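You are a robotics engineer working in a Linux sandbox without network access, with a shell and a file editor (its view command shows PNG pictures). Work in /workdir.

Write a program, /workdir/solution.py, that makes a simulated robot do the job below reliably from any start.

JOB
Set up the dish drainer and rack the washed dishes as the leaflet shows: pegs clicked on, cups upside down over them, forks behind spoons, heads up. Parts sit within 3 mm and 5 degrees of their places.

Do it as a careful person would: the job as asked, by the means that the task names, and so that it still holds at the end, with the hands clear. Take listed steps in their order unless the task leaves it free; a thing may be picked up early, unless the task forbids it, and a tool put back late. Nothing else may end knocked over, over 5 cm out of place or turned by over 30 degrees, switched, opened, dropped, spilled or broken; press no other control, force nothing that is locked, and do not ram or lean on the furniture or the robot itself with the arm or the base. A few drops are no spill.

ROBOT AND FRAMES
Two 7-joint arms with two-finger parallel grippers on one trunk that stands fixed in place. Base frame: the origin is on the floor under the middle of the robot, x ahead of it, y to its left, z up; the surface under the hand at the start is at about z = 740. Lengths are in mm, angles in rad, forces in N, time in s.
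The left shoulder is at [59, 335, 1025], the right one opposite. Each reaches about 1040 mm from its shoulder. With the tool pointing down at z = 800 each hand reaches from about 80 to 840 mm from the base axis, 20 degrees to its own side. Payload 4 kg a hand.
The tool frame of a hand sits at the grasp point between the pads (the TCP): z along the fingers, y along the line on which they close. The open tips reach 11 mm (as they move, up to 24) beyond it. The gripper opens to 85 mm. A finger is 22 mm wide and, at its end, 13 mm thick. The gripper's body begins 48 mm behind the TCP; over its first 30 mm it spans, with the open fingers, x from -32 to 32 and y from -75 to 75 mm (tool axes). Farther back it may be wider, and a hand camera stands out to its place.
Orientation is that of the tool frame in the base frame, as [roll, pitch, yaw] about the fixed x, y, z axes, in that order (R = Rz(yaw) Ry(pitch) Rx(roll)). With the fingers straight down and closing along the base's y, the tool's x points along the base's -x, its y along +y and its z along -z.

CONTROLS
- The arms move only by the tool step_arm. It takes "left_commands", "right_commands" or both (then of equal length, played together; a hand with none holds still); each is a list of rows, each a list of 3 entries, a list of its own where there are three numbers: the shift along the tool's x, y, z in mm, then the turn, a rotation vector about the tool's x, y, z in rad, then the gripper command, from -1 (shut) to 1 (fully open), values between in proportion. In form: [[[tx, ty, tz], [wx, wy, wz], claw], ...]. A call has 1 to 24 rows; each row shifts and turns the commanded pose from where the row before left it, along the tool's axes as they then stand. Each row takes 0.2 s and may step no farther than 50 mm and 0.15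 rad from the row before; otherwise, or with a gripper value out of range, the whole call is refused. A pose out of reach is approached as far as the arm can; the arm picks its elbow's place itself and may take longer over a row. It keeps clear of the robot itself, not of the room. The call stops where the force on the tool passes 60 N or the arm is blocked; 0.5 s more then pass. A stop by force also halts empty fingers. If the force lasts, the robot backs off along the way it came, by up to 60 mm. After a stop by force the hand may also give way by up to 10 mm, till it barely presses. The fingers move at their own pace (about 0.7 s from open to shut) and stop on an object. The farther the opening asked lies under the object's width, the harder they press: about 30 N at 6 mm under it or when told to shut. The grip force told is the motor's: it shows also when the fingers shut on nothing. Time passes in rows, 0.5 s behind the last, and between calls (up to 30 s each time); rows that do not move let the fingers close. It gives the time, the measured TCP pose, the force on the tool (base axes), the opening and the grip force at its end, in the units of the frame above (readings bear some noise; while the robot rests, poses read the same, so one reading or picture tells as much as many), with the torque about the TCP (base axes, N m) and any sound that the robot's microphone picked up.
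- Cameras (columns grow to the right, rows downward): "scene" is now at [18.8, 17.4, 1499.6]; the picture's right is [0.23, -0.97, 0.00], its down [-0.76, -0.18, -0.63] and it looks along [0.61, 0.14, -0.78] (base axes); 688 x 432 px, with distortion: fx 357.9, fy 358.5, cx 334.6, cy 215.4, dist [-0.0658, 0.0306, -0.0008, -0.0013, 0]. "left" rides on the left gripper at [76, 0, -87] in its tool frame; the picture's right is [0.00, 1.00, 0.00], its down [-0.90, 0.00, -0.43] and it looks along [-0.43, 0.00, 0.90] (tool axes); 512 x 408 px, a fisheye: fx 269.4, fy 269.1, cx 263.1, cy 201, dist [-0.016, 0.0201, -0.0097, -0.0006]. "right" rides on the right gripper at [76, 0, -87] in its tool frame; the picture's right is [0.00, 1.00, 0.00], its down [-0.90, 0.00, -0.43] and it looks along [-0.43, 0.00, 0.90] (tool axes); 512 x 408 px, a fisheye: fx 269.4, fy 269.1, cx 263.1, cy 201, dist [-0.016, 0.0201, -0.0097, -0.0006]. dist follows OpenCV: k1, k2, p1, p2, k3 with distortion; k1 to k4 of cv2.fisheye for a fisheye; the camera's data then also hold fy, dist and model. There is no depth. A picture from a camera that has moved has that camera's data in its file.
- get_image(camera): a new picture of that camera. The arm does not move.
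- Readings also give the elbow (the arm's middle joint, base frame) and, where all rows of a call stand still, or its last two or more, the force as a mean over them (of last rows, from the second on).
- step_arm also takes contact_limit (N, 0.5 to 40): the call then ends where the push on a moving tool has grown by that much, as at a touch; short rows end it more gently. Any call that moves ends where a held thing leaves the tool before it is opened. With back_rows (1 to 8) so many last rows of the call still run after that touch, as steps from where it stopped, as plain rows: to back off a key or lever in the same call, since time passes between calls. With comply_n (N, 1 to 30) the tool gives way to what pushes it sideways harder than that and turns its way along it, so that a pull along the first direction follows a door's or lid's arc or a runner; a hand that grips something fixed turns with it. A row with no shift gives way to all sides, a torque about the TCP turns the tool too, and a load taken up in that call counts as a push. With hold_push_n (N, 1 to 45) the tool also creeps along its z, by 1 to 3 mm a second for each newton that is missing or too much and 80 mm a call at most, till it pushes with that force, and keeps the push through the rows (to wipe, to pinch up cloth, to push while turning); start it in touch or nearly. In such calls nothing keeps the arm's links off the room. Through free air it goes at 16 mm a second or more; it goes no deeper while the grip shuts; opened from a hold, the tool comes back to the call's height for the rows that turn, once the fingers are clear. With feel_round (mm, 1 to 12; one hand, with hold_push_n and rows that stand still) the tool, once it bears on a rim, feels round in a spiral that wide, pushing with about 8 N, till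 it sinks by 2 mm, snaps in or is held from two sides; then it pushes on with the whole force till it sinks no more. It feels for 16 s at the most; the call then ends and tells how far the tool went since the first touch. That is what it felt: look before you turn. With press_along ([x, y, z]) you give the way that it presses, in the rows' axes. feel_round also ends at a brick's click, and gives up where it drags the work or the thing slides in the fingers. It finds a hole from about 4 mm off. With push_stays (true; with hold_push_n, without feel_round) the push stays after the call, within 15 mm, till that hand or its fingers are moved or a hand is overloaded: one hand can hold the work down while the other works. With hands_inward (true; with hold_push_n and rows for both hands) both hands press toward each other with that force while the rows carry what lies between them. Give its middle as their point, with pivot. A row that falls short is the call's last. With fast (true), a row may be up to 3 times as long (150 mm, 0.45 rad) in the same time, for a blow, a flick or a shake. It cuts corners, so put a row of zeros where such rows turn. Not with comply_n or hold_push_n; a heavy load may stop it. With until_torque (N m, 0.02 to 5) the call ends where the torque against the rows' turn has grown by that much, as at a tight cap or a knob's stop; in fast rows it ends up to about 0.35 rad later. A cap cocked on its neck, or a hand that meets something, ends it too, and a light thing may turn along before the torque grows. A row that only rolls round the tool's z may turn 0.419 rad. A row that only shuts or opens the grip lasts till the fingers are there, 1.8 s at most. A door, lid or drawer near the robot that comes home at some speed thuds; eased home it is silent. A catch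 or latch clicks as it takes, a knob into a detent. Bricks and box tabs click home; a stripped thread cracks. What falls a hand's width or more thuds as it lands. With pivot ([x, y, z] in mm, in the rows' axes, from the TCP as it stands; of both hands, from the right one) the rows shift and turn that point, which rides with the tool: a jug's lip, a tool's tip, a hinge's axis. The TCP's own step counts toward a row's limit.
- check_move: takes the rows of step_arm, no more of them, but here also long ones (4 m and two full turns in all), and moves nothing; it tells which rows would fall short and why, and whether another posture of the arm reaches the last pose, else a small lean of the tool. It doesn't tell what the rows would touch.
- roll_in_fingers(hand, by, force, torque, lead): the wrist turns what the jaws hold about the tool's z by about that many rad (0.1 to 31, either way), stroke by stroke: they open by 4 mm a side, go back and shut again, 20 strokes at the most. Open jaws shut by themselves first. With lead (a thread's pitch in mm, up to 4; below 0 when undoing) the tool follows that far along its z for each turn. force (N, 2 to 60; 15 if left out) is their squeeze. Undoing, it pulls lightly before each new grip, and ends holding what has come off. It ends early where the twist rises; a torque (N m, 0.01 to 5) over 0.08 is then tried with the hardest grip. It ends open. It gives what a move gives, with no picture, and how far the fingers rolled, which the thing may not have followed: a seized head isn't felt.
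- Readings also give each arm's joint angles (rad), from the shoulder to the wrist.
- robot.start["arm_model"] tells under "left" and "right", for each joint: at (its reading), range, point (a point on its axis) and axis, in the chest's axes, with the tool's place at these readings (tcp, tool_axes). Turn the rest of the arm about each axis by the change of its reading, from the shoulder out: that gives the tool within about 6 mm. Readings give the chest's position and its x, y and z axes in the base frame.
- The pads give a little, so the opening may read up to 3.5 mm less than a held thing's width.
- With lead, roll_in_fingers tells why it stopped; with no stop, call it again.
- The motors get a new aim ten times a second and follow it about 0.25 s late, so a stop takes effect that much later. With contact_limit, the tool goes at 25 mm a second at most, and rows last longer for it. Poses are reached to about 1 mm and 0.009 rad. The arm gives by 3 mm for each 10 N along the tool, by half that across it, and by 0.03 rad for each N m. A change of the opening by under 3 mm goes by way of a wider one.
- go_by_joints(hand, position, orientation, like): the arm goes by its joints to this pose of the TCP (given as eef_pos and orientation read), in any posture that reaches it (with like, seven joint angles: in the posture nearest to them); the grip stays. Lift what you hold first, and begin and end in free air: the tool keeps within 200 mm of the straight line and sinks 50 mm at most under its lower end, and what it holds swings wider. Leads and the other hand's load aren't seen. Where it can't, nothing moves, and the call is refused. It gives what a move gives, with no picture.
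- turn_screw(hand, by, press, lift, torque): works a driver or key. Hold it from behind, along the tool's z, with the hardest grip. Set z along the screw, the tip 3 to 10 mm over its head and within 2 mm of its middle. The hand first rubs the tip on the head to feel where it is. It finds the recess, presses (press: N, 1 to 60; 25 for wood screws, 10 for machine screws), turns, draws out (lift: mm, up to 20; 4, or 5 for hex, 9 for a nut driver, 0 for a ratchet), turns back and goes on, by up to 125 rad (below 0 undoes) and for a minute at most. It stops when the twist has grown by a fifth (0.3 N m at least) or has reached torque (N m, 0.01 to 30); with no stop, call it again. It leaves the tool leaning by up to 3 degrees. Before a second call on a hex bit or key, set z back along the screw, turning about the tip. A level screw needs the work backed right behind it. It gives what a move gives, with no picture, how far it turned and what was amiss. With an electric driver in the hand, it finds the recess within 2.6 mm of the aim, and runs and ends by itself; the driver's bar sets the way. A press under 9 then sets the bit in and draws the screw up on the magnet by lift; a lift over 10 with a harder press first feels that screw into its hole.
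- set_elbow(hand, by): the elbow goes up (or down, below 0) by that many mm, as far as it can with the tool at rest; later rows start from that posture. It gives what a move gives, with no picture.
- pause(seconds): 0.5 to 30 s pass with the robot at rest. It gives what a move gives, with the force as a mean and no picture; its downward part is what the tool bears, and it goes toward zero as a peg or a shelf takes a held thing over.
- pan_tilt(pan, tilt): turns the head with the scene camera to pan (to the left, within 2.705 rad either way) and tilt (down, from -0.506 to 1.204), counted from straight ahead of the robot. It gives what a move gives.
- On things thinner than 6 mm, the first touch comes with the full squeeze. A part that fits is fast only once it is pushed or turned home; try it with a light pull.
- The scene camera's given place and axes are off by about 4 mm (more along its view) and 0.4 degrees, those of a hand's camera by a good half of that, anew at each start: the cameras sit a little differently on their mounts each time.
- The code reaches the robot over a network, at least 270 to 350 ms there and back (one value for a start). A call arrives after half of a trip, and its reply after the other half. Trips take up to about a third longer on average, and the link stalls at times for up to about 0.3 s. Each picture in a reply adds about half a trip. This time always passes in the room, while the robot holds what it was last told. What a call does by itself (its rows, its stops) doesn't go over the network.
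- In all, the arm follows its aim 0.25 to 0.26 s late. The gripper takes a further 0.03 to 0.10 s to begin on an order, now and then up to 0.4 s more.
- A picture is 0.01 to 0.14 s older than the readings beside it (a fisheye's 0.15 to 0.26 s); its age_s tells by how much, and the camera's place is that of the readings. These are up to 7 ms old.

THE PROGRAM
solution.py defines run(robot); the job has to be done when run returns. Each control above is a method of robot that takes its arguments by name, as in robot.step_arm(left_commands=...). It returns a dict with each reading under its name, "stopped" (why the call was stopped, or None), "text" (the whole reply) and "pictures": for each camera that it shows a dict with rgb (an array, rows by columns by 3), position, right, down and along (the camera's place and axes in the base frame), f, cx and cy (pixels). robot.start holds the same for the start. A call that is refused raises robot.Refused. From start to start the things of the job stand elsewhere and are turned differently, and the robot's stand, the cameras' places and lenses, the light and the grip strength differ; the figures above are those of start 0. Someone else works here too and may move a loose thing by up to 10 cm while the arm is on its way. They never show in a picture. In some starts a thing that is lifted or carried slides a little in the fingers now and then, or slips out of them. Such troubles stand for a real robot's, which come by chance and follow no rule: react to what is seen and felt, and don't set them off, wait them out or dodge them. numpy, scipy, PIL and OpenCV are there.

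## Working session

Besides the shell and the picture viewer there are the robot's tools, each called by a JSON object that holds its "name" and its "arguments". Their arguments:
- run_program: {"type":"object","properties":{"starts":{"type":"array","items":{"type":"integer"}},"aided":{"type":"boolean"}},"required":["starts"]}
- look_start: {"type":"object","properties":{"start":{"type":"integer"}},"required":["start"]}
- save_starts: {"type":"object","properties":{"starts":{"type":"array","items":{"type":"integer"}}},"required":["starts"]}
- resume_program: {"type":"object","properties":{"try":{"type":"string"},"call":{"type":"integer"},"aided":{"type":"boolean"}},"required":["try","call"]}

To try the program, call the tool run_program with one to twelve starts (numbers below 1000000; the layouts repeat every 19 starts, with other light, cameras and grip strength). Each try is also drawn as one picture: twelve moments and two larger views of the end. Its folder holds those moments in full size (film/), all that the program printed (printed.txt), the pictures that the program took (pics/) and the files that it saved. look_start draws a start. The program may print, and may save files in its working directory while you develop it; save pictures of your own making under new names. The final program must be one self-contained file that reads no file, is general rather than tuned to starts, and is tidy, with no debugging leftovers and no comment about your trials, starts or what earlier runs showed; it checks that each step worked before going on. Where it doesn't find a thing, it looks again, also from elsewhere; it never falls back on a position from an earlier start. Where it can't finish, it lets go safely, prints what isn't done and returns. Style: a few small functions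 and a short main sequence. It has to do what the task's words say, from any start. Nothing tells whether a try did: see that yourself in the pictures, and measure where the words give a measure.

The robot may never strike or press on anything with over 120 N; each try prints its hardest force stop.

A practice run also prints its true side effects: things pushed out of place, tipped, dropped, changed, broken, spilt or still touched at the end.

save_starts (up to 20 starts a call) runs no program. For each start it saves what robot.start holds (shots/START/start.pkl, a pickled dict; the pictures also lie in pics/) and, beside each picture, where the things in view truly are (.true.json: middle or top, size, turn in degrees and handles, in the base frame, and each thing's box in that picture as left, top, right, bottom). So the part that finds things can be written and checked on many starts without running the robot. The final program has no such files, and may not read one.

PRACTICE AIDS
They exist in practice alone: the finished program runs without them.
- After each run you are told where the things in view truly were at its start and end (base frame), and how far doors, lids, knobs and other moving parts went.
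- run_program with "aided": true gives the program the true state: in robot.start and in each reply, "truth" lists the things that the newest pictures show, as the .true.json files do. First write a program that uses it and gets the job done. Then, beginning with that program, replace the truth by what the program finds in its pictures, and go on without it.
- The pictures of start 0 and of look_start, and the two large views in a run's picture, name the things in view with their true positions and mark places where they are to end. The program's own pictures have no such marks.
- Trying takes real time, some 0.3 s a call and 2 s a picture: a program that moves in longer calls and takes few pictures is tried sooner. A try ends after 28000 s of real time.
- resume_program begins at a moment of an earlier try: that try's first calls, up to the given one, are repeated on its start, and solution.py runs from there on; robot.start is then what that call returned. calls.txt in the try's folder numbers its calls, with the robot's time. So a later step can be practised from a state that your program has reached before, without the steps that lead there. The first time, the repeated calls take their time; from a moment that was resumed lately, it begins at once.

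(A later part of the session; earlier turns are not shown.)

```bash
cd /workdir && cat src/d_arm.py src/e_plan.py
```

```text
# ---------------------------------------------------------------- the arms

UPPER_ARM, FOREARM, HAND = 420.8, 314.4, 309.5
JOINT_LOW = np.array([-3.05, -2.19, -3.05, 0.04, -3.05, -2.04, -3.05])
JOINT_HIGH = np.array([3.05, 2.19, 3.05, 2.53, 3.05, 2.04, 3.05])
DOWN = turn(x=180)


def hand_pose(point, azimuth, lean):
    """Fingers down at the point, leaning towards the azimuth, with the camera on that side."""
    return shift(*point) @ turn(z=azimuth) @ turn(y=-lean) @ DOWN


def spin(axis, angles):
    """Rotation matrices about the y (1) or z (2) axis."""
    i, j = (axis + 1) % 3, (axis + 2) % 3
    matrices = np.zeros(np.shape(angles) + (3, 3))
    matrices[..., axis, axis] = 1
    matrices[..., i, i] = matrices[..., j, j] = np.cos(angles)
    matrices[..., j, i], matrices[..., i, j] = np.sin(angles), -np.sin(angles)
    return matrices


class Arm:
    def __init__(self, robot, side):
        self.robot, self.side = robot, side
        self.outward = 1 if side == 'left' else -1
        self.signs = np.array([-1, 1, 1, 1, 1, 1, 1] if side == 'left' else [1, 1, -1, 1, -1, 1, -1])
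        self.shoulder = np.array(robot.start['chest position']) + (60, 330 * self.outward, 0)
        self.bias = np.zeros(3)
        self.claw, self.clicked = 1.0, False
        self.load = self.held = self.grasp = None
        self.read(robot.start)
        self.camera = inv(self.pose) @ camera_pose(robot.start['pictures'][side])

    def read(self, reply):
        self.pose = shift(*(reply[f'{self.side}_eef_pos'] + self.bias))
        self.pose[:3, :3] = Rotation.from_euler('xyz', reply[f'{self.side}_orientation']).as_matrix()
        self.joints = np.array(reply[f'{self.side}_joint angles'])
        self.opening = reply[f'{self.side}_opening']
        self.force = np.array(reply[f'{self.side}_wrist_force'])
        if self.load:
            self.load.pose = self.pose @ self.held
        return reply

    @property
    def shape(self):
        return hand_shape(int(np.clip(round(self.opening), 0, 85)))

    def tool_pose(self, joints):
        a = joints * self.signs
        upper = spin(2, a[0]) @ spin(1, a[1]) @ spin(2, a[2])
        fore = upper @ spin(1, a[3])
        pose = np.eye(4)
        pose[:3, :3] = fore @ spin(2, a[4]) @ spin(1, a[5]) @ spin(2, a[6] + np.pi)
        pose[:3, 3] = self.shoulder + UPPER_ARM * upper[:, 2] + FOREARM * fore[:, 2] + HAND * pose[:3, 2]
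        return pose

    def postures(self, pose):
        """Joint angles for the pose, for several places of the elbow and both of the wrist, and their strain."""
        swivel = np.radians(np.arange(-75, 76, 15))
        wrist = pose[:3, 3] - HAND * pose[:3, 2] - self.shoulder
        reach = norm(wrist)
        along = wrist / reach
        up = np.array([0, 0, 1]) - along[2] * along
        aside = (np.outer(np.cos(swivel), up) + np.outer(np.sin(swivel), np.cross(along, up))) / norm(up)
        cosine = np.clip((UPPER_ARM ** 2 + reach ** 2 - FOREARM ** 2) / (2 * UPPER_ARM * reach), -1, 1)
        elbow = cosine * along + np.sqrt(1 - cosine ** 2) * aside
        a = np.zeros((len(swivel), 7))
        a[:, 0], a[:, 1] = np.arctan2(elbow[:, 1], elbow[:, 0]), np.arccos(elbow[:, 2].clip(-1, 1))
        axes = spin(2, a[:, 0]) @ spin(1, a[:, 1])
        fore = np.einsum('nji,nj->ni', axes, wrist - UPPER_ARM * elbow)
        a[:, 2], a[:, 3] = np.arctan2(fore[:, 1], fore[:, 0]), np.arctan2(norm(fore[:, :2], axis=1), fore[:, 2])
        rest = (axes @ spin(2, a[:, 2]) @ spin(1, a[:, 3])).transpose(0, 2, 1) @ pose[:3, :3]
        a[:, 4], a[:, 5] = np.arctan2(rest[:, 1, 2], rest[:, 0, 2]), np.arccos(rest[:, 2, 2].clip(-1, 1))
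        a[:, 6] = np.arctan2(-rest[:, 2, 1], rest[:, 2, 0])
        flipped = a * (1, 1, 1, 1, 1, -1, 1) - np.pi * np.sign(a) * (0, 0, 0, 0, 1, 0, 1)
        joints = np.r_[a, flipped] * self.signs
        margin = np.minimum(joints - JOINT_LOW, JOINT_HIGH - joints)
        strain = (np.tile(swivel, 2) ** 2 + 3 * (ramp(-margin / (.6, .4, .6, .45, .8, .5, .9), -1, 0) ** 2).sum(1)
                  + 4 * ramp(-joints[:, 3], -0.9, -0.2) ** 2 + 2 * ramp(-np.abs(joints[:, 5]), -0.45, 0) ** 2
                  + 2 * ramp(-self.outward * np.arctan2(wrist[1], wrist[0]), 0.5, 1.5))
        return joints, np.where((margin > (.1, .1, .1, .06, .2, .1, .2)).all(1) & (joints[:, 3] > 0.25), strain, np.inf)

    def posture(self, poses, near=None, weight=0.1):
        """The easiest joint angles at the first pose from which the others are reached too, and their strain."""
        options = [self.postures(pose) for pose in poses]
        joints = options[0][0]
        strain = np.max([strain + 100 * (np.abs(other - joints).max(1) > 2) for other, strain in options], axis=0)
        near = self.joints if near is None else near
        strain = strain + weight * np.abs(joints - near).sum(1) + 2.5 * (joints[:, 5] * near[5] < 0)
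        return joints[strain.argmin()], strain.min() if strain.min() < 100 else np.inf

    def step(self, rows, **options):
        reply = self.read(self.robot.step_arm(**{f'{self.side}_commands': rows}, **options))
        self.clicked |= 'snap' in reply['text']
        return reply

    def wait(self, count=1, **options):
        return self.step([[[0, 0, 0], [0, 0, 0], self.claw]] * count, **options)

    def glide(self, target, stride=30.0, touch=None):
        """Goes straight to the target; tells whether it was stopped on the way."""
        while True:
            total = untwist(inv(self.pose) @ target)
            count = int(max(norm(total[:3]) / stride, norm(total[3:]) / 6)) + 1
            rows = [[(turn(*-total[3:] * i / count)[:3, :3] @ total[:3] / count).tolist(),
                     np.radians(total[3:] / count).tolist(), self.claw] for i in range(count)]
            rows.append([[0, 0, 0], [0, 0, 0], self.claw])
            stopped = self.step(rows[:24], **({'contact_limit': touch} if touch else {}))['stopped']
            if stopped or len(rows) <= 25:
                return bool(stopped)

    def go(self, target, stride=30.0, within=2.5, touch=None):
        """Goes straight to the target through free air."""
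        for attempt in range(3):
            if self.glide(between(self.pose, target, 0.7) if attempt else target, stride, touch):
                raise Trouble(f'the {self.side} hand was stopped on its way')
            distance, angle = gap(self.pose, target)
            if distance < within and angle < 1:
                return
        if distance > 4 or angle > 2:
            raise Trouble(f'the {self.side} hand fell short')

    def swing(self, pose, joints, splits=3):
        """Goes to the pose by the joints; where the robot finds no way, in shorter parts, and these straight at last."""
        angles = Rotation.from_matrix(pose[:3, :3]).as_euler('xyz')
        try:
            reply = self.robot.go_by_joints(hand=self.side, position=(pose[:3, 3] - self.bias).tolist(),
                                            orientation=angles.tolist(), like=joints.tolist())
        except self.robot.Refused:
            if not splits:
                return self.go(pose)
            halfway = (self.joints + joints) / 2
            self.swing(self.tool_pose(halfway), halfway, splits - 1)
            return self.swing(pose, joints, splits - 1)
        if self.read(reply)['stopped']:
            raise Trouble(f'the {self.side} arm was stopped: {reply["stopped"]}')

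    def jaws(self, opening):
        self.claw = float(np.clip(opening / 42.5 - 1, -1, 1))
        self.wait()

    def open_for(self, grasp):
        self.grasp = grasp
        self.jaws(grasp.opening)

    def look(self):
        data = self.robot.get_image(camera=self.side)['pictures'][self.side]
        return Picture(data, self.pose @ self.camera, (self.shape, self.pose))


# ---------------------------------------------------------------- planning

BACK_OFF = 45.0
OVERHEAD = 90.0


def clearance(bodies, things, limit=40.0):
    """The least distance of the bodies, each a (shape, pose), from the table and the things."""
    points = np.concatenate([moved(pose, shape.skin) for shape, pose in bodies])
    least = min(limit, points[:, 2].min() - TABLE)
    for thing in things:
        near = ((points - thing.middle) ** 2).sum(1) < (thing.kind.shape.radius + max(least, 0)) ** 2
        if near.any():
            least = min(least, thing.kind.shape.distance(moved(inv(thing.pose), points[near]), max(least, 0.1)))
    return least


def bodies_at(arm, pose):
    return [(arm.shape, pose)] + ([(arm.load.kind.shape, pose @ arm.held)] if arm.load else [])


def height_of(bodies):
    return min(moved(pose, shape.corners)[:, 2].min() for shape, pose in bodies) - TABLE


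def raised(arm, pose, height, give=None):
    """The pose higher up, and nearer to the shoulder (by give at most) where the arm's reach asks for that."""
    wrist = moved(pose, (0, 0, -HAND)) + (0, 0, height) - arm.shoulder
    spread = norm(wrist[:2])
    inward = np.clip(spread - np.sqrt(max(690 ** 2 - wrist[2] ** 2, 0)), 0, give or 0.7 * max(height - 40, 0))
    return shift(*-wrist[:2] / spread * inward, height) @ pose


def is_clear(arm, start, end, things):
    """Whether the straight way is free, or at least not tighter than its start."""
    distance, angle = gap(start, end)
    length, done = distance + 4 * angle, 0.0
    room = clearance(bodies_at(arm, start), things)
    least = min(room, 8) - 2
    while done < length and room > least:
        done = min(done + max(room, 5), length)
        room = clearance(bodies_at(arm, between(start, end, done / length)), things)
    return room > least


def route(arm, target, joints, things):
    """Free poses over the hand and over the target, between which the arm can swing by its joints."""
    @functools.cache
    def escape(end, height, inward):
        pose, near = (target, joints) if end else (arm.pose, arm.joints)
        towards = (arm.shoulder - pose[:3, 3])[:2]
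        top = shift(*towards / norm(towards) * inward) @ raised(arm, pose, height)
        top_joints, strain = arm.posture([top], near, 3)
        if (strain < np.inf and height_of(bodies_at(arm, top)) > OVERHEAD - 1
                and clearance(bodies_at(arm, top), things) > 25 and is_clear(arm, pose, top, things)):
            return top, top_joints if end or height or inward else arm.joints

    def free(first, last):
        for share in np.linspace(0, 1, int(np.abs(last - first).max() / 0.1) + 3)[1:-1]:
            bodies, margin = bodies_at(arm, arm.tool_pose(first + share * (last - first))), 25 * np.sin(np.pi * share)
            if height_of(bodies) < OVERHEAD - 10 or clearance(bodies, things, 50) < 20 + margin:
                return False
        return True

    offsets = list(itertools.product((0, 30, 60, 100, 150, 220), (0, 70, 160)))
    for first, last in sorted(itertools.product(offsets, repeat=2), key=lambda pair: sum(pair[0] + pair[1])):
        rise, fall = escape(0, *first), escape(1, *last)
        if rise and fall and free(rise[1], fall[1]):
            return rise[0], *fall
    raise Trouble(f'no free way for the {arm.side} arm')


def travel(arm, target, things, near=None):
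    """Takes the hand, with what it holds, over the things to the target, in a posture near the given one."""
    things = [thing for thing in things if thing is not arm.load]
    joints, strain = arm.posture([target]) if near is None else arm.posture([target], near, 3)
    if strain == np.inf:
        raise Trouble(f"out of the {arm.side} arm's reach")
    distance, angle = gap(arm.pose, target)
    if distance < 100 and angle < 25 and np.abs(joints - arm.joints).max() < 0.7:
        if is_clear(arm, arm.pose, target, things) or is_clear(arm, target, arm.pose, things):
            return arm.go(target)
    rise, fall, fall_joints = route(arm, target, joints, things)
    if gap(arm.pose, rise)[0] > 1:
        arm.go(rise, within=6)
    arm.swing(fall, fall_joints)
    if gap(fall, target)[0] > 1:
        arm.go(target)


@dataclass(eq=False)
class Grasp:
    """The tool's pose on a thing, the thing's width there, and the openings before and after holding it."""
    pose: np.ndarray
    width: float
    opening: float
    release: float
    cost: float = 0.0


def pinch(frame, inset, width, opening, release, cost=0.0):
    """A grasp with the finger tips inset mm beyond the origin of the frame."""
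    return Grasp(frame @ shift(z=inset - finger_tip(width)), width, opening, release, cost)


def usual_grasps(kind):
    if kind is RACK:
        return [pinch(hand_pose((-32, 0, 58), 0, lean), 14, 69, 82, 78, abs(lean - 20) / 60) for lean in (10, 20, 30, 40)]
    if kind is HOLDER:
        outside = [pinch(hand_pose((0, -lean / 3, 62), 90, lean), 14, 58, 80, 68, abs(lean) / 40)
                   for lean in (-30, -15, 0, 15, 30, 45, 55)]
        dividers = [pinch(hand_pose((-13.75, 0, 78), 0, lean) @ shift(x=11 - 10.5 * np.cos(np.radians(lean))),
                          10.5 * np.sin(np.radians(lean)), 38, 54, 50, 3) for lean in (35, 45)]
        return outside + dividers
    if kind is PEG:
        return [pinch(hand_pose((0, 0, 36), 0, lean), 13, 14.5, 32, 26, abs(lean) / 20) for lean in (0, 15, 30)]
    if kind is PLATE:
        return [pinch(hand_pose((-58, 0, 19), 0, 50) @ turn(z=side), 5, 4, 15, 12) for side in (90, -90)]
    if kind is CUP:
        base = [pinch(turn(x=180) @ hand_pose((0, 0, -16), 0, lean), 13, 51, 74, 63, abs(lean - 20) / 30)
                for lean in (0, 15, 30, 45)]
        return base + [pinch(hand_pose((0, 0, 58), 0, lean), 12, 57, 78, 74, lean / 30) for lean in (0, 20)]
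    return [pinch(hand_pose((depth, 0, 90), 0, lean), 0, 11.4, 28, 18, abs(lean - 70) / 10 + 2 - depth)
            for lean in (65, 70, 75) for depth in (1.5, -1.5)]


def awkward_grasps(kind):
    """More grasps, for things that have fallen over or lie close to others."""
    if kind is RACK:
        return [pinch(hand_pose((-32, 0, 58), 0, lean), 14, 69, 82, 78, 3) for lean in (-20, -5, 55, 70)]
    if kind is HOLDER:
        return [pinch(hand_pose((0, -37, 50), 90, lean), 14, 58, 80, 68, 3) for lean in (70, 90)]
    if kind is PEG:
        return [pinch(hand_pose((0, 0, z), 0, lean), inset, 14.5, 28, 24, 3 - inset / 4)
                for z, lean, inset in ((36, 45, 6), (32, 62, 0.5), (32, 72, 2), (32, 95, 5))]
    if kind is PLATE:
        return [pinch(hand_pose((-58, 0, 19), 0, lean) @ turn(z=90), 5, 4, 15, 12, 3) for lean in (42, 60)]
    if kind is CUP:
        return [pinch(turn(x=180) @ hand_pose((0, 0, -20), 0, 60), 10, 51, 70, 63, 3),
                pinch(hand_pose((0, 0, 58), 0, 85), 12, 57, 78, 74, 3)]
    return [pinch(hand_pose((depth, 0, z), 0, lean), 0, 11.4, 20, 17, 4)
            for z, lean, depth in ((90, 75, -0.5), (90, 60, -2.5), (90, 90, 2), (65, 90, 2), (40, 90, 2), (15, 90, 2))]


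@functools.lru_cache(maxsize=None)
def grasps_of(kind, awkward):
    grasps = usual_grasps(kind) + awkward * awkward_grasps(kind)
    return grasps + [replace(grasp, pose=grasp.pose @ turn(z=180), cost=grasp.cost + 3) for grasp in awkward * grasps]


def symmetries(kind):
    return [turn(z=angle) for angle in range(0, 360, 15 if kind in TURNED else 180)]


@dataclass
class Hold:
    """A way to have the hand at a thing: its pose, the joints there and the cost."""
    pose: np.ndarray = None
    joints: np.ndarray = None
    cost: float = np.inf


def best_hold(arm, kind, pose, grip, opening, things, lift=70.0, least=0.5):
    """The easiest way to have the hand at grip on a thing at the pose, in reach and clear, also backed off or raised."""
    options = []
    if kind in CUTLERY:
        things = [thing for thing in things if not (thing.placed and thing.kind in CUTLERY)]
    for tool in [pose @ symmetry @ grip for symmetry in symmetries(kind)]:
        wrist = moved(tool, (0, 0, -HAND))
        if norm(wrist - arm.shoulder) < UPPER_ARM + FOREARM and wrist[2] > TABLE + 90:
            path = [tool, tool @ shift(z=-BACK_OFF), raised(arm, tool, lift)]
            options.append((Hold(tool, *arm.posture(path, weight=0.02)), path))
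    best = Hold()
    for hold, path in sorted(options, key=lambda option: option[0].cost):
        if hold.cost >= best.cost:
            break
        room = 20.0
        for tool in [path[0]] + [between(path[0], end, share) for end in path[1:] for share in (0.3, 0.6, 1)]:
            room = min(room, clearance([(hand_shape(opening), tool)], things, room))
            if room < least:
                break
        else:
            hold.cost += 16 / (room + 2) - 16 / 22
            best = min(best, hold, key=lambda option: option.cost)
    return best


@dataclass
class Plan:
    """An arm takes a thing with a grasp. It sets it down at a stop, or hands it over there, or goes to the goal."""
    cost: float = np.inf
    thing: Thing = None
    arm: Arm = None
    grasp: Grasp = None
    stop: np.ndarray = None
    taker: tuple = None


def hand_as_thing(opening, pose):
    return Thing(Kind('hand', 0, '', hand_shape(round(opening)), []), pose)


def costs_at(ways, kind, pose, things, taking):
    """The cost of each way, an (arm, grasp), to take or to leave a thing at the pose; hopeless ways are left out."""
    costs = {(arm, grasp): best_hold(arm, kind, pose, grasp.pose, grasp.opening if taking else grasp.release, things).cost
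             + grasp.cost / 2 for arm, grasp in ways}
    return dict(sorted(((way, cost) for way, cost in costs.items() if cost < np.inf), key=lambda item: item[1]))


def direct_plan(thing, picks, puts):
    return min([Plan(picks[way] + puts[way], thing, *way) for way in picks if way in puts] + [Plan()],
               key=lambda plan: plan.cost)


def handover_plan(thing, picks, puts, things, spot):
    """One hand holds the thing level over the spot, and the other takes it from there."""
    best = Plan()
    for (giver, first), (taker, second) in itertools.product(list(picks)[:5], list(puts)[:8]):
        if giver is taker or first.pose[:3, 2] @ second.pose[:3, 2] > 0.1:
            continue
        for height in (200, 260, 320):
            cost = picks[giver, first] + puts[taker, second] + 4 + height / 150
            stop = shift(*spot[:2], TABLE + height) @ turn(x=90 * taker.outward * np.sign(second.pose[2, 2]))
            give = best_hold(giver, thing.kind, stop, first.pose, first.release, things, 0, 15) if cost < best.cost else Hold()
            if give.cost < np.inf:
                others = things + [hand_as_thing(first.release, give.pose)]
                cost += (give.cost + best_hold(taker, thing.kind, stop, second.pose, second.opening, others, 0).cost) / 3
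                best = min(best, Plan(cost, thing, giver, first, stop, (taker, second)), key=lambda plan: plan.cost)
    return best


def free_stands(kind, things, spots, near):
    """For the free ones of the spots, nearest first, the poses in which a thing of the kind can be let go there."""
    stances = [(shift(z=4) @ FLAT, FULL_TURN)] if kind in CUTLERY else kind.stances + kind.mishaps
    for spot in sorted(spots, key=lambda spot: norm(spot - near)):
        if all(other.kind.shape.distance(moved(inv(other.pose), [spot + (0, 0, 10)]), 200) > kind.shape.radius + 15
               for other in things):
            yield [shift(*spot) @ turn(z=yaw) @ stance for stance, headings in stances for yaw in range(*headings, 45)]


def stopover_plan(thing, picks, puts, things, spots):
    """Sets the thing down on a free spot, from where it can be taken to the goal."""
    best, kind = Plan(), thing.kind
    for stops in itertools.islice(free_stands(kind, things, spots, (thing.middle + (1040, 0, 1480)) / 3), 12):
        for stop in stops:
            leave = costs_at(list(picks)[:4], kind, stop, things, False)
            take = costs_at(list(puts)[:6], kind, stop, things, True) if leave else {}
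            if take:
                first, second = direct_plan(thing, picks, leave), direct_plan(thing, take, puts)
                plan = Plan(first.cost + second.cost + 3, thing, first.arm, first.grasp, stop)
                best = min(best, plan, key=lambda option: option.cost)
        if best.cost < np.inf:
            break
    return best


def plan_for(scene, candidates, goal):
    """The easiest way to get one of the candidates to the goal; harder ways are only weighed if need be."""
    kind, spot = candidates[0].kind, moved(scene.the(DRAINER).pose, (-170, 0, 0)) * (1, 0.5, 1)

    def rounds():
        for awkward in (False, True):
            ways = list(itertools.product(scene.arms, grasps_of(kind, awkward)))
            puts = costs_at(ways, kind, goal, scene.others(*candidates), False)
            starts = [(thing, costs_at(ways, kind, thing.pose, scene.others(thing), True)) for thing in candidates]
            yield [direct_plan(thing, picks, puts) for thing, picks in starts], 9 + 3 * awkward
            yield [handover_plan(thing, picks, puts, scene.others(thing), spot) for thing, picks in starts], 14
        yield [stopover_plan(thing, picks, puts, scene.others(thing), scene.spots) for thing, picks in starts], np.inf

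    best = Plan()
    for plans, good_enough in rounds():
        best = min([best] + plans, key=lambda plan: plan.cost)
        if best.cost < good_enough:
            return best
    return None
```

```bash
cd /workdir && cat src/f_scene.py
```

```text
# ---------------------------------------------------------------- keeping track of the things

GROUPS = [[PLATE], [CUP], [HOLDER], CUTLERY, [PEG], [RACK]]
HEAD_VIEWS = [(0.1, 0.82), (0.45, 0.85), (-0.35, 0.85), (0.1, 0.6), (0.1, 1.1)]
STUD_VIEWS = [(-16, -50, 70, 55, 300), (-66, -100, 70, 0, 230), (-166, 100, 35, 0, 230), (-66, 0, -70, 0, 340),
              (-66, 50, -70, 40, 230)]
SEARCH_VIEWS = [(0, 60), (70, 0), (-70, 0), (0, 5), (60, 55), (-60, 55)]


class Scene:
    """The robot and what it knows of the things on the table."""

    def __init__(self, robot):
        self.robot = robot
        self.arms = [Arm(robot, side) for side in ('left', 'right')]
        self.things, self.lost, self.spots = [], [], []
        self.handled = self.head_view = None
        self.head_error = np.eye(4)

    def the(self, kind):
        return next((thing for thing in self.things if thing.kind is kind), None)

    def others(self, *these):
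        return [thing for thing in self.things if thing not in these]

    def loose(self):
        return [thing for thing in self.others(*[arm.load for arm in self.arms]) if not thing.placed]

    def lose(self, thing):
        self.things.remove(thing)
        self.lost.append(thing)

    def head_picture(self, view=HEAD_VIEWS[0], arm=None):
        if view != self.head_view:
            self.robot.pan_tilt(pan=view[0], tilt=view[1])
            self.head_view = view
        data = self.robot.get_image(camera='scene')['pictures']['scene']
        return Picture(data, camera_pose(data) @ self.head_error, arm and (arm.shape, arm.pose))


def group_of(kind):
    return next(group for group in GROUPS if kind in group)


def park(scene, *arms):
    for arm in arms:
        pose = hand_pose((200, 560 * arm.outward, TABLE + 340), 45 * arm.outward, 0)
        if gap(arm.pose, pose)[0] > 30:
            travel(arm, pose, scene.things)


def view_of(arm, point, azimuth, lean, distance):
    """A tool pose from which the hand's camera looks at the point; the azimuth counts from the shoulder's view."""
    x, y, _ = point - arm.shoulder
    pose = hand_pose(point, np.degrees(np.arctan2(y, x)) + azimuth, lean)
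    return raised(arm, shift(*point - moved(pose @ arm.camera, (0, 0, distance))) @ pose, 0, 150)


def find_drainer(scene):
    for view in HEAD_VIEWS:
        picture = scene.head_picture(view)
        find_things(picture, [[DRAINER]], scene.things)
        if scene.things:
            drainer = scene.the(DRAINER)
            scene.things.append(Thing(LEAFLET, find_leaflet(picture, drainer).pose, placed=True))
            drainer.placed = True
            return picture
    raise Trouble('the drainer is nowhere to be seen')


def calibrate(scene, head_picture):
    """Finds how the cameras sit and where the drainer stands, from pictures of its studs."""
    drainer, sightings = scene.the(DRAINER), []
    for number, arm in enumerate(scene.arms):
        for x, y, azimuth, lean, distance in STUD_VIEWS:
            point = moved(drainer.pose, (x, y * arm.outward, STUD_TOP))
            with contextlib.suppress(Trouble):
                travel(arm, view_of(arm, point, azimuth * arm.outward, lean, distance), scene.things)
                picture = arm.look()
                sightings += [(number, picture, *spot) for spot in stud_spots(picture, drainer)]
        park(scene, arm)

    def misses(x):
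        stand, errors = drainer.pose @ twist([x[0], x[1], 0, 0, 0, x[2]]), x[3:].reshape(2, 9)
        pixels = [picture.project(moved(stand, top), shift(*errors[number, 6:]) @ picture.pose @ twist(errors[number, :6]))
                  - pixel for number, picture, top, pixel in sightings]
        return np.r_[np.ravel(pixels), (0.25 * errors / np.repeat([4, 0.4, 1.5], 3)).ravel()]

    result = least_squares(misses, np.zeros(21), loss='soft_l1', f_scale=0.4)
    result = least_squares(misses, result.x, loss='cauchy', f_scale=0.6)
    if len(sightings) < 16 or np.median(np.abs(result.fun)) > 0.6:
        raise Trouble('the studs do not show clearly')
    drainer.pose = drainer.pose @ twist([*result.x[:2], 0, 0, 0, result.x[2]])
    for arm, error in zip(scene.arms, result.x[3:].reshape(2, 9)):
        arm.camera, arm.bias, arm.pose = arm.camera @ twist(error[:6]), error[6:], shift(*error[6:]) @ arm.pose
    seen = fit_standing(head_picture, DRAINER, drainer.pose, [], 25, 2).pose
    slack = np.array([4, 4, 10, 0.4, 0.4, 0.4])
    start = refine([head_picture], DRAINER, seen, head_picture.pose, slack, []).pose
    scene.head_error = inv(head_picture.pose) @ drainer.pose @ inv(start) @ head_picture.pose


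def review(scene, picture, things):
    """Fits the things anew where the picture shows them well, and gives up as lost those that are gone."""
    for thing in things:
        others, grain = scene.others(thing), picture.pixel_size(thing.middle)
        in_view = picture.outline(thing.kind.shape, thing.pose, others)[2]
        if in_view < 0.3:
            continue
        fits = [(fit_standing(picture, kind, thing.pose, others, 14, 8), kind) for kind in group_of(thing.kind)]
        fit, kind = max(fits, key=lambda item: item[0].match)
        if in_view < 0.55:
            if fit.match > 0.7 and kind is thing.kind and grain < min(2, thing.grain / 3):
                thing.pose, thing.grain = fit.pose, 3 * grain
        elif fit.match < 0.5:
            scene.lose(thing)
        elif grain < 1.5 * thing.grain or gap(thing.pose, fit.pose)[0] > 4 * grain:
            thing.kind, thing.pose, thing.grain = kind, fit.pose, grain if grain < 2 else np.inf


def look_at(scene, point, azimuth, lean, distance):
    """A picture of the point from the hand on its side."""
    right = int(point[1] < 0)
    park(scene, scene.arms[1 - right])
    travel(scene.arms[right], view_of(scene.arms[right], point, azimuth, lean, distance), scene.things)
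    return scene.arms[right].look()


def look_closely(scene):
    """Shows a hand's camera the things that only the head has seen."""
    for thing in sorted(scene.loose(), key=lambda thing: -thing.middle[1]):
        if thing in scene.things and thing.grain == np.inf:
            with contextlib.suppress(Trouble):
                picture = look_at(scene, thing.middle, 0, 20, 300)
                review(scene, picture, [other for other in scene.loose() if picture.pixel_size(other.middle) < 2])
            if thing in scene.things and thing.grain == np.inf:
                scene.lose(thing)


def look_for(scene, group, point):
    """Looks round the point from three sides for the missing things of the group, however they may lie."""
    pictures = []
    for azimuth, lean in SEARCH_VIEWS:
        if len(pictures) < 3:
            with contextlib.suppress(Trouble):
                pictures.append(look_at(scene, np.r_[point[:2], TABLE + 30], azimuth, lean, 330))
                review(scene, pictures[-1], [other for other in scene.loose() if norm(other.middle - point) < 200])
    while len(pictures) == 3 and missing(group, scene.things):
        thing = find_fallen(pictures, group, point, scene.things)
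        if not thing:
            break
        scene.things.append(thing)


def look_for_lost(scene, searches=5):
    while scene.lost and searches:
        thing = scene.lost.pop()
        if missing(group_of(thing.kind), scene.things):
            look_for(scene, group_of(thing.kind), thing.middle)
            searches -= 1


def follow_drainer(scene, picture, reach=12, angle=3, least=0.0):
    """Fits the drainer together with what stands firmly on it, and tells whether the fit holds.
    If it does, and is off by more than least, all on the drainer moves along."""
    drainer = scene.the(DRAINER)
    riders = [thing for thing in scene.things if thing.placed and thing.kind not in (LEAFLET, REST)]
    firm = [thing for thing in riders if thing.kind not in (PLATE, FORK, SPOON)]
    whole = replace(DRAINER, shape=Assembly([(thing.kind.shape, inv(drainer.pose) @ thing.pose) for thing in firm]))
    spans = PLANAR * np.repeat([reach, angle], 3)
    fit = track(picture, whole, drainer.pose, shift(*drainer.middle), spans, scene.others(*firm))
    if fit.match > 0.5 and fit.in_view > 0.08 and np.dot(gap(fit.pose, drainer.pose), (1, 2)) > least:
        motion = fit.pose @ inv(drainer.pose)
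        for thing in riders:
            thing.pose = motion @ thing.pose
    return fit.match > 0.5 or fit.in_view < 0.08


def drainer_has_moved(scene, picture):
    """Looks for the drainer far and wide in a picture of the head's."""
    before = scene.the(DRAINER).pose
    follow_drainer(scene, picture, 105, 30, 9)
    return scene.the(DRAINER).pose is not before


def survey(scene):
    """Looks from one place after another till all things are found."""
    for view in HEAD_VIEWS:
        park(scene, *scene.arms)
        picture = scene.head_picture(view)
        drainer_has_moved(scene, picture)
        review(scene, picture, scene.loose())
        look_for_lost(scene)
        for mishaps in (False, False, True):
            find_things(picture, GROUPS, scene.things, mishaps)
        look_closely(scene)
        look_for_lost(scene)
        if not any(missing(group, scene.things) for group in GROUPS):
            return


def sweep(scene, kind):
    """Goes over the whole table with the hands' cameras, for things of the kind."""
    for y, x in itertools.product((130, 400, -130, -400), (-150, 120)):
        if missing(group_of(kind), scene.things):
            look_for(scene, group_of(kind), moved(scene.the(DRAINER).pose, (x, y, 0)))


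def cutlery_rest(things):
    """The rest, which lies under the row of cutlery."""
    row = np.array([[*thing.middle[:2], heading(thing.pose)] for thing in things if thing.kind in CUTLERY] or [[0, 0, 0]])
    return Thing(REST, shift(*row.mean(0)[:2], TABLE) @ turn(z=np.median(row[:, 2])), placed=True)


def table_spots(things):
    """Places among the things, which are surely on the table."""
    hull = ConvexHull([thing.middle[:2] for thing in things]).equations
    spots = [spot for spot in WORK_AREA if (spot[:2] % 40 < 20).all() and (hull @ (*spot[:2], 1)).max() < -15]
    return spots + [np.r_[thing.middle[:2], TABLE] for thing in things]
```

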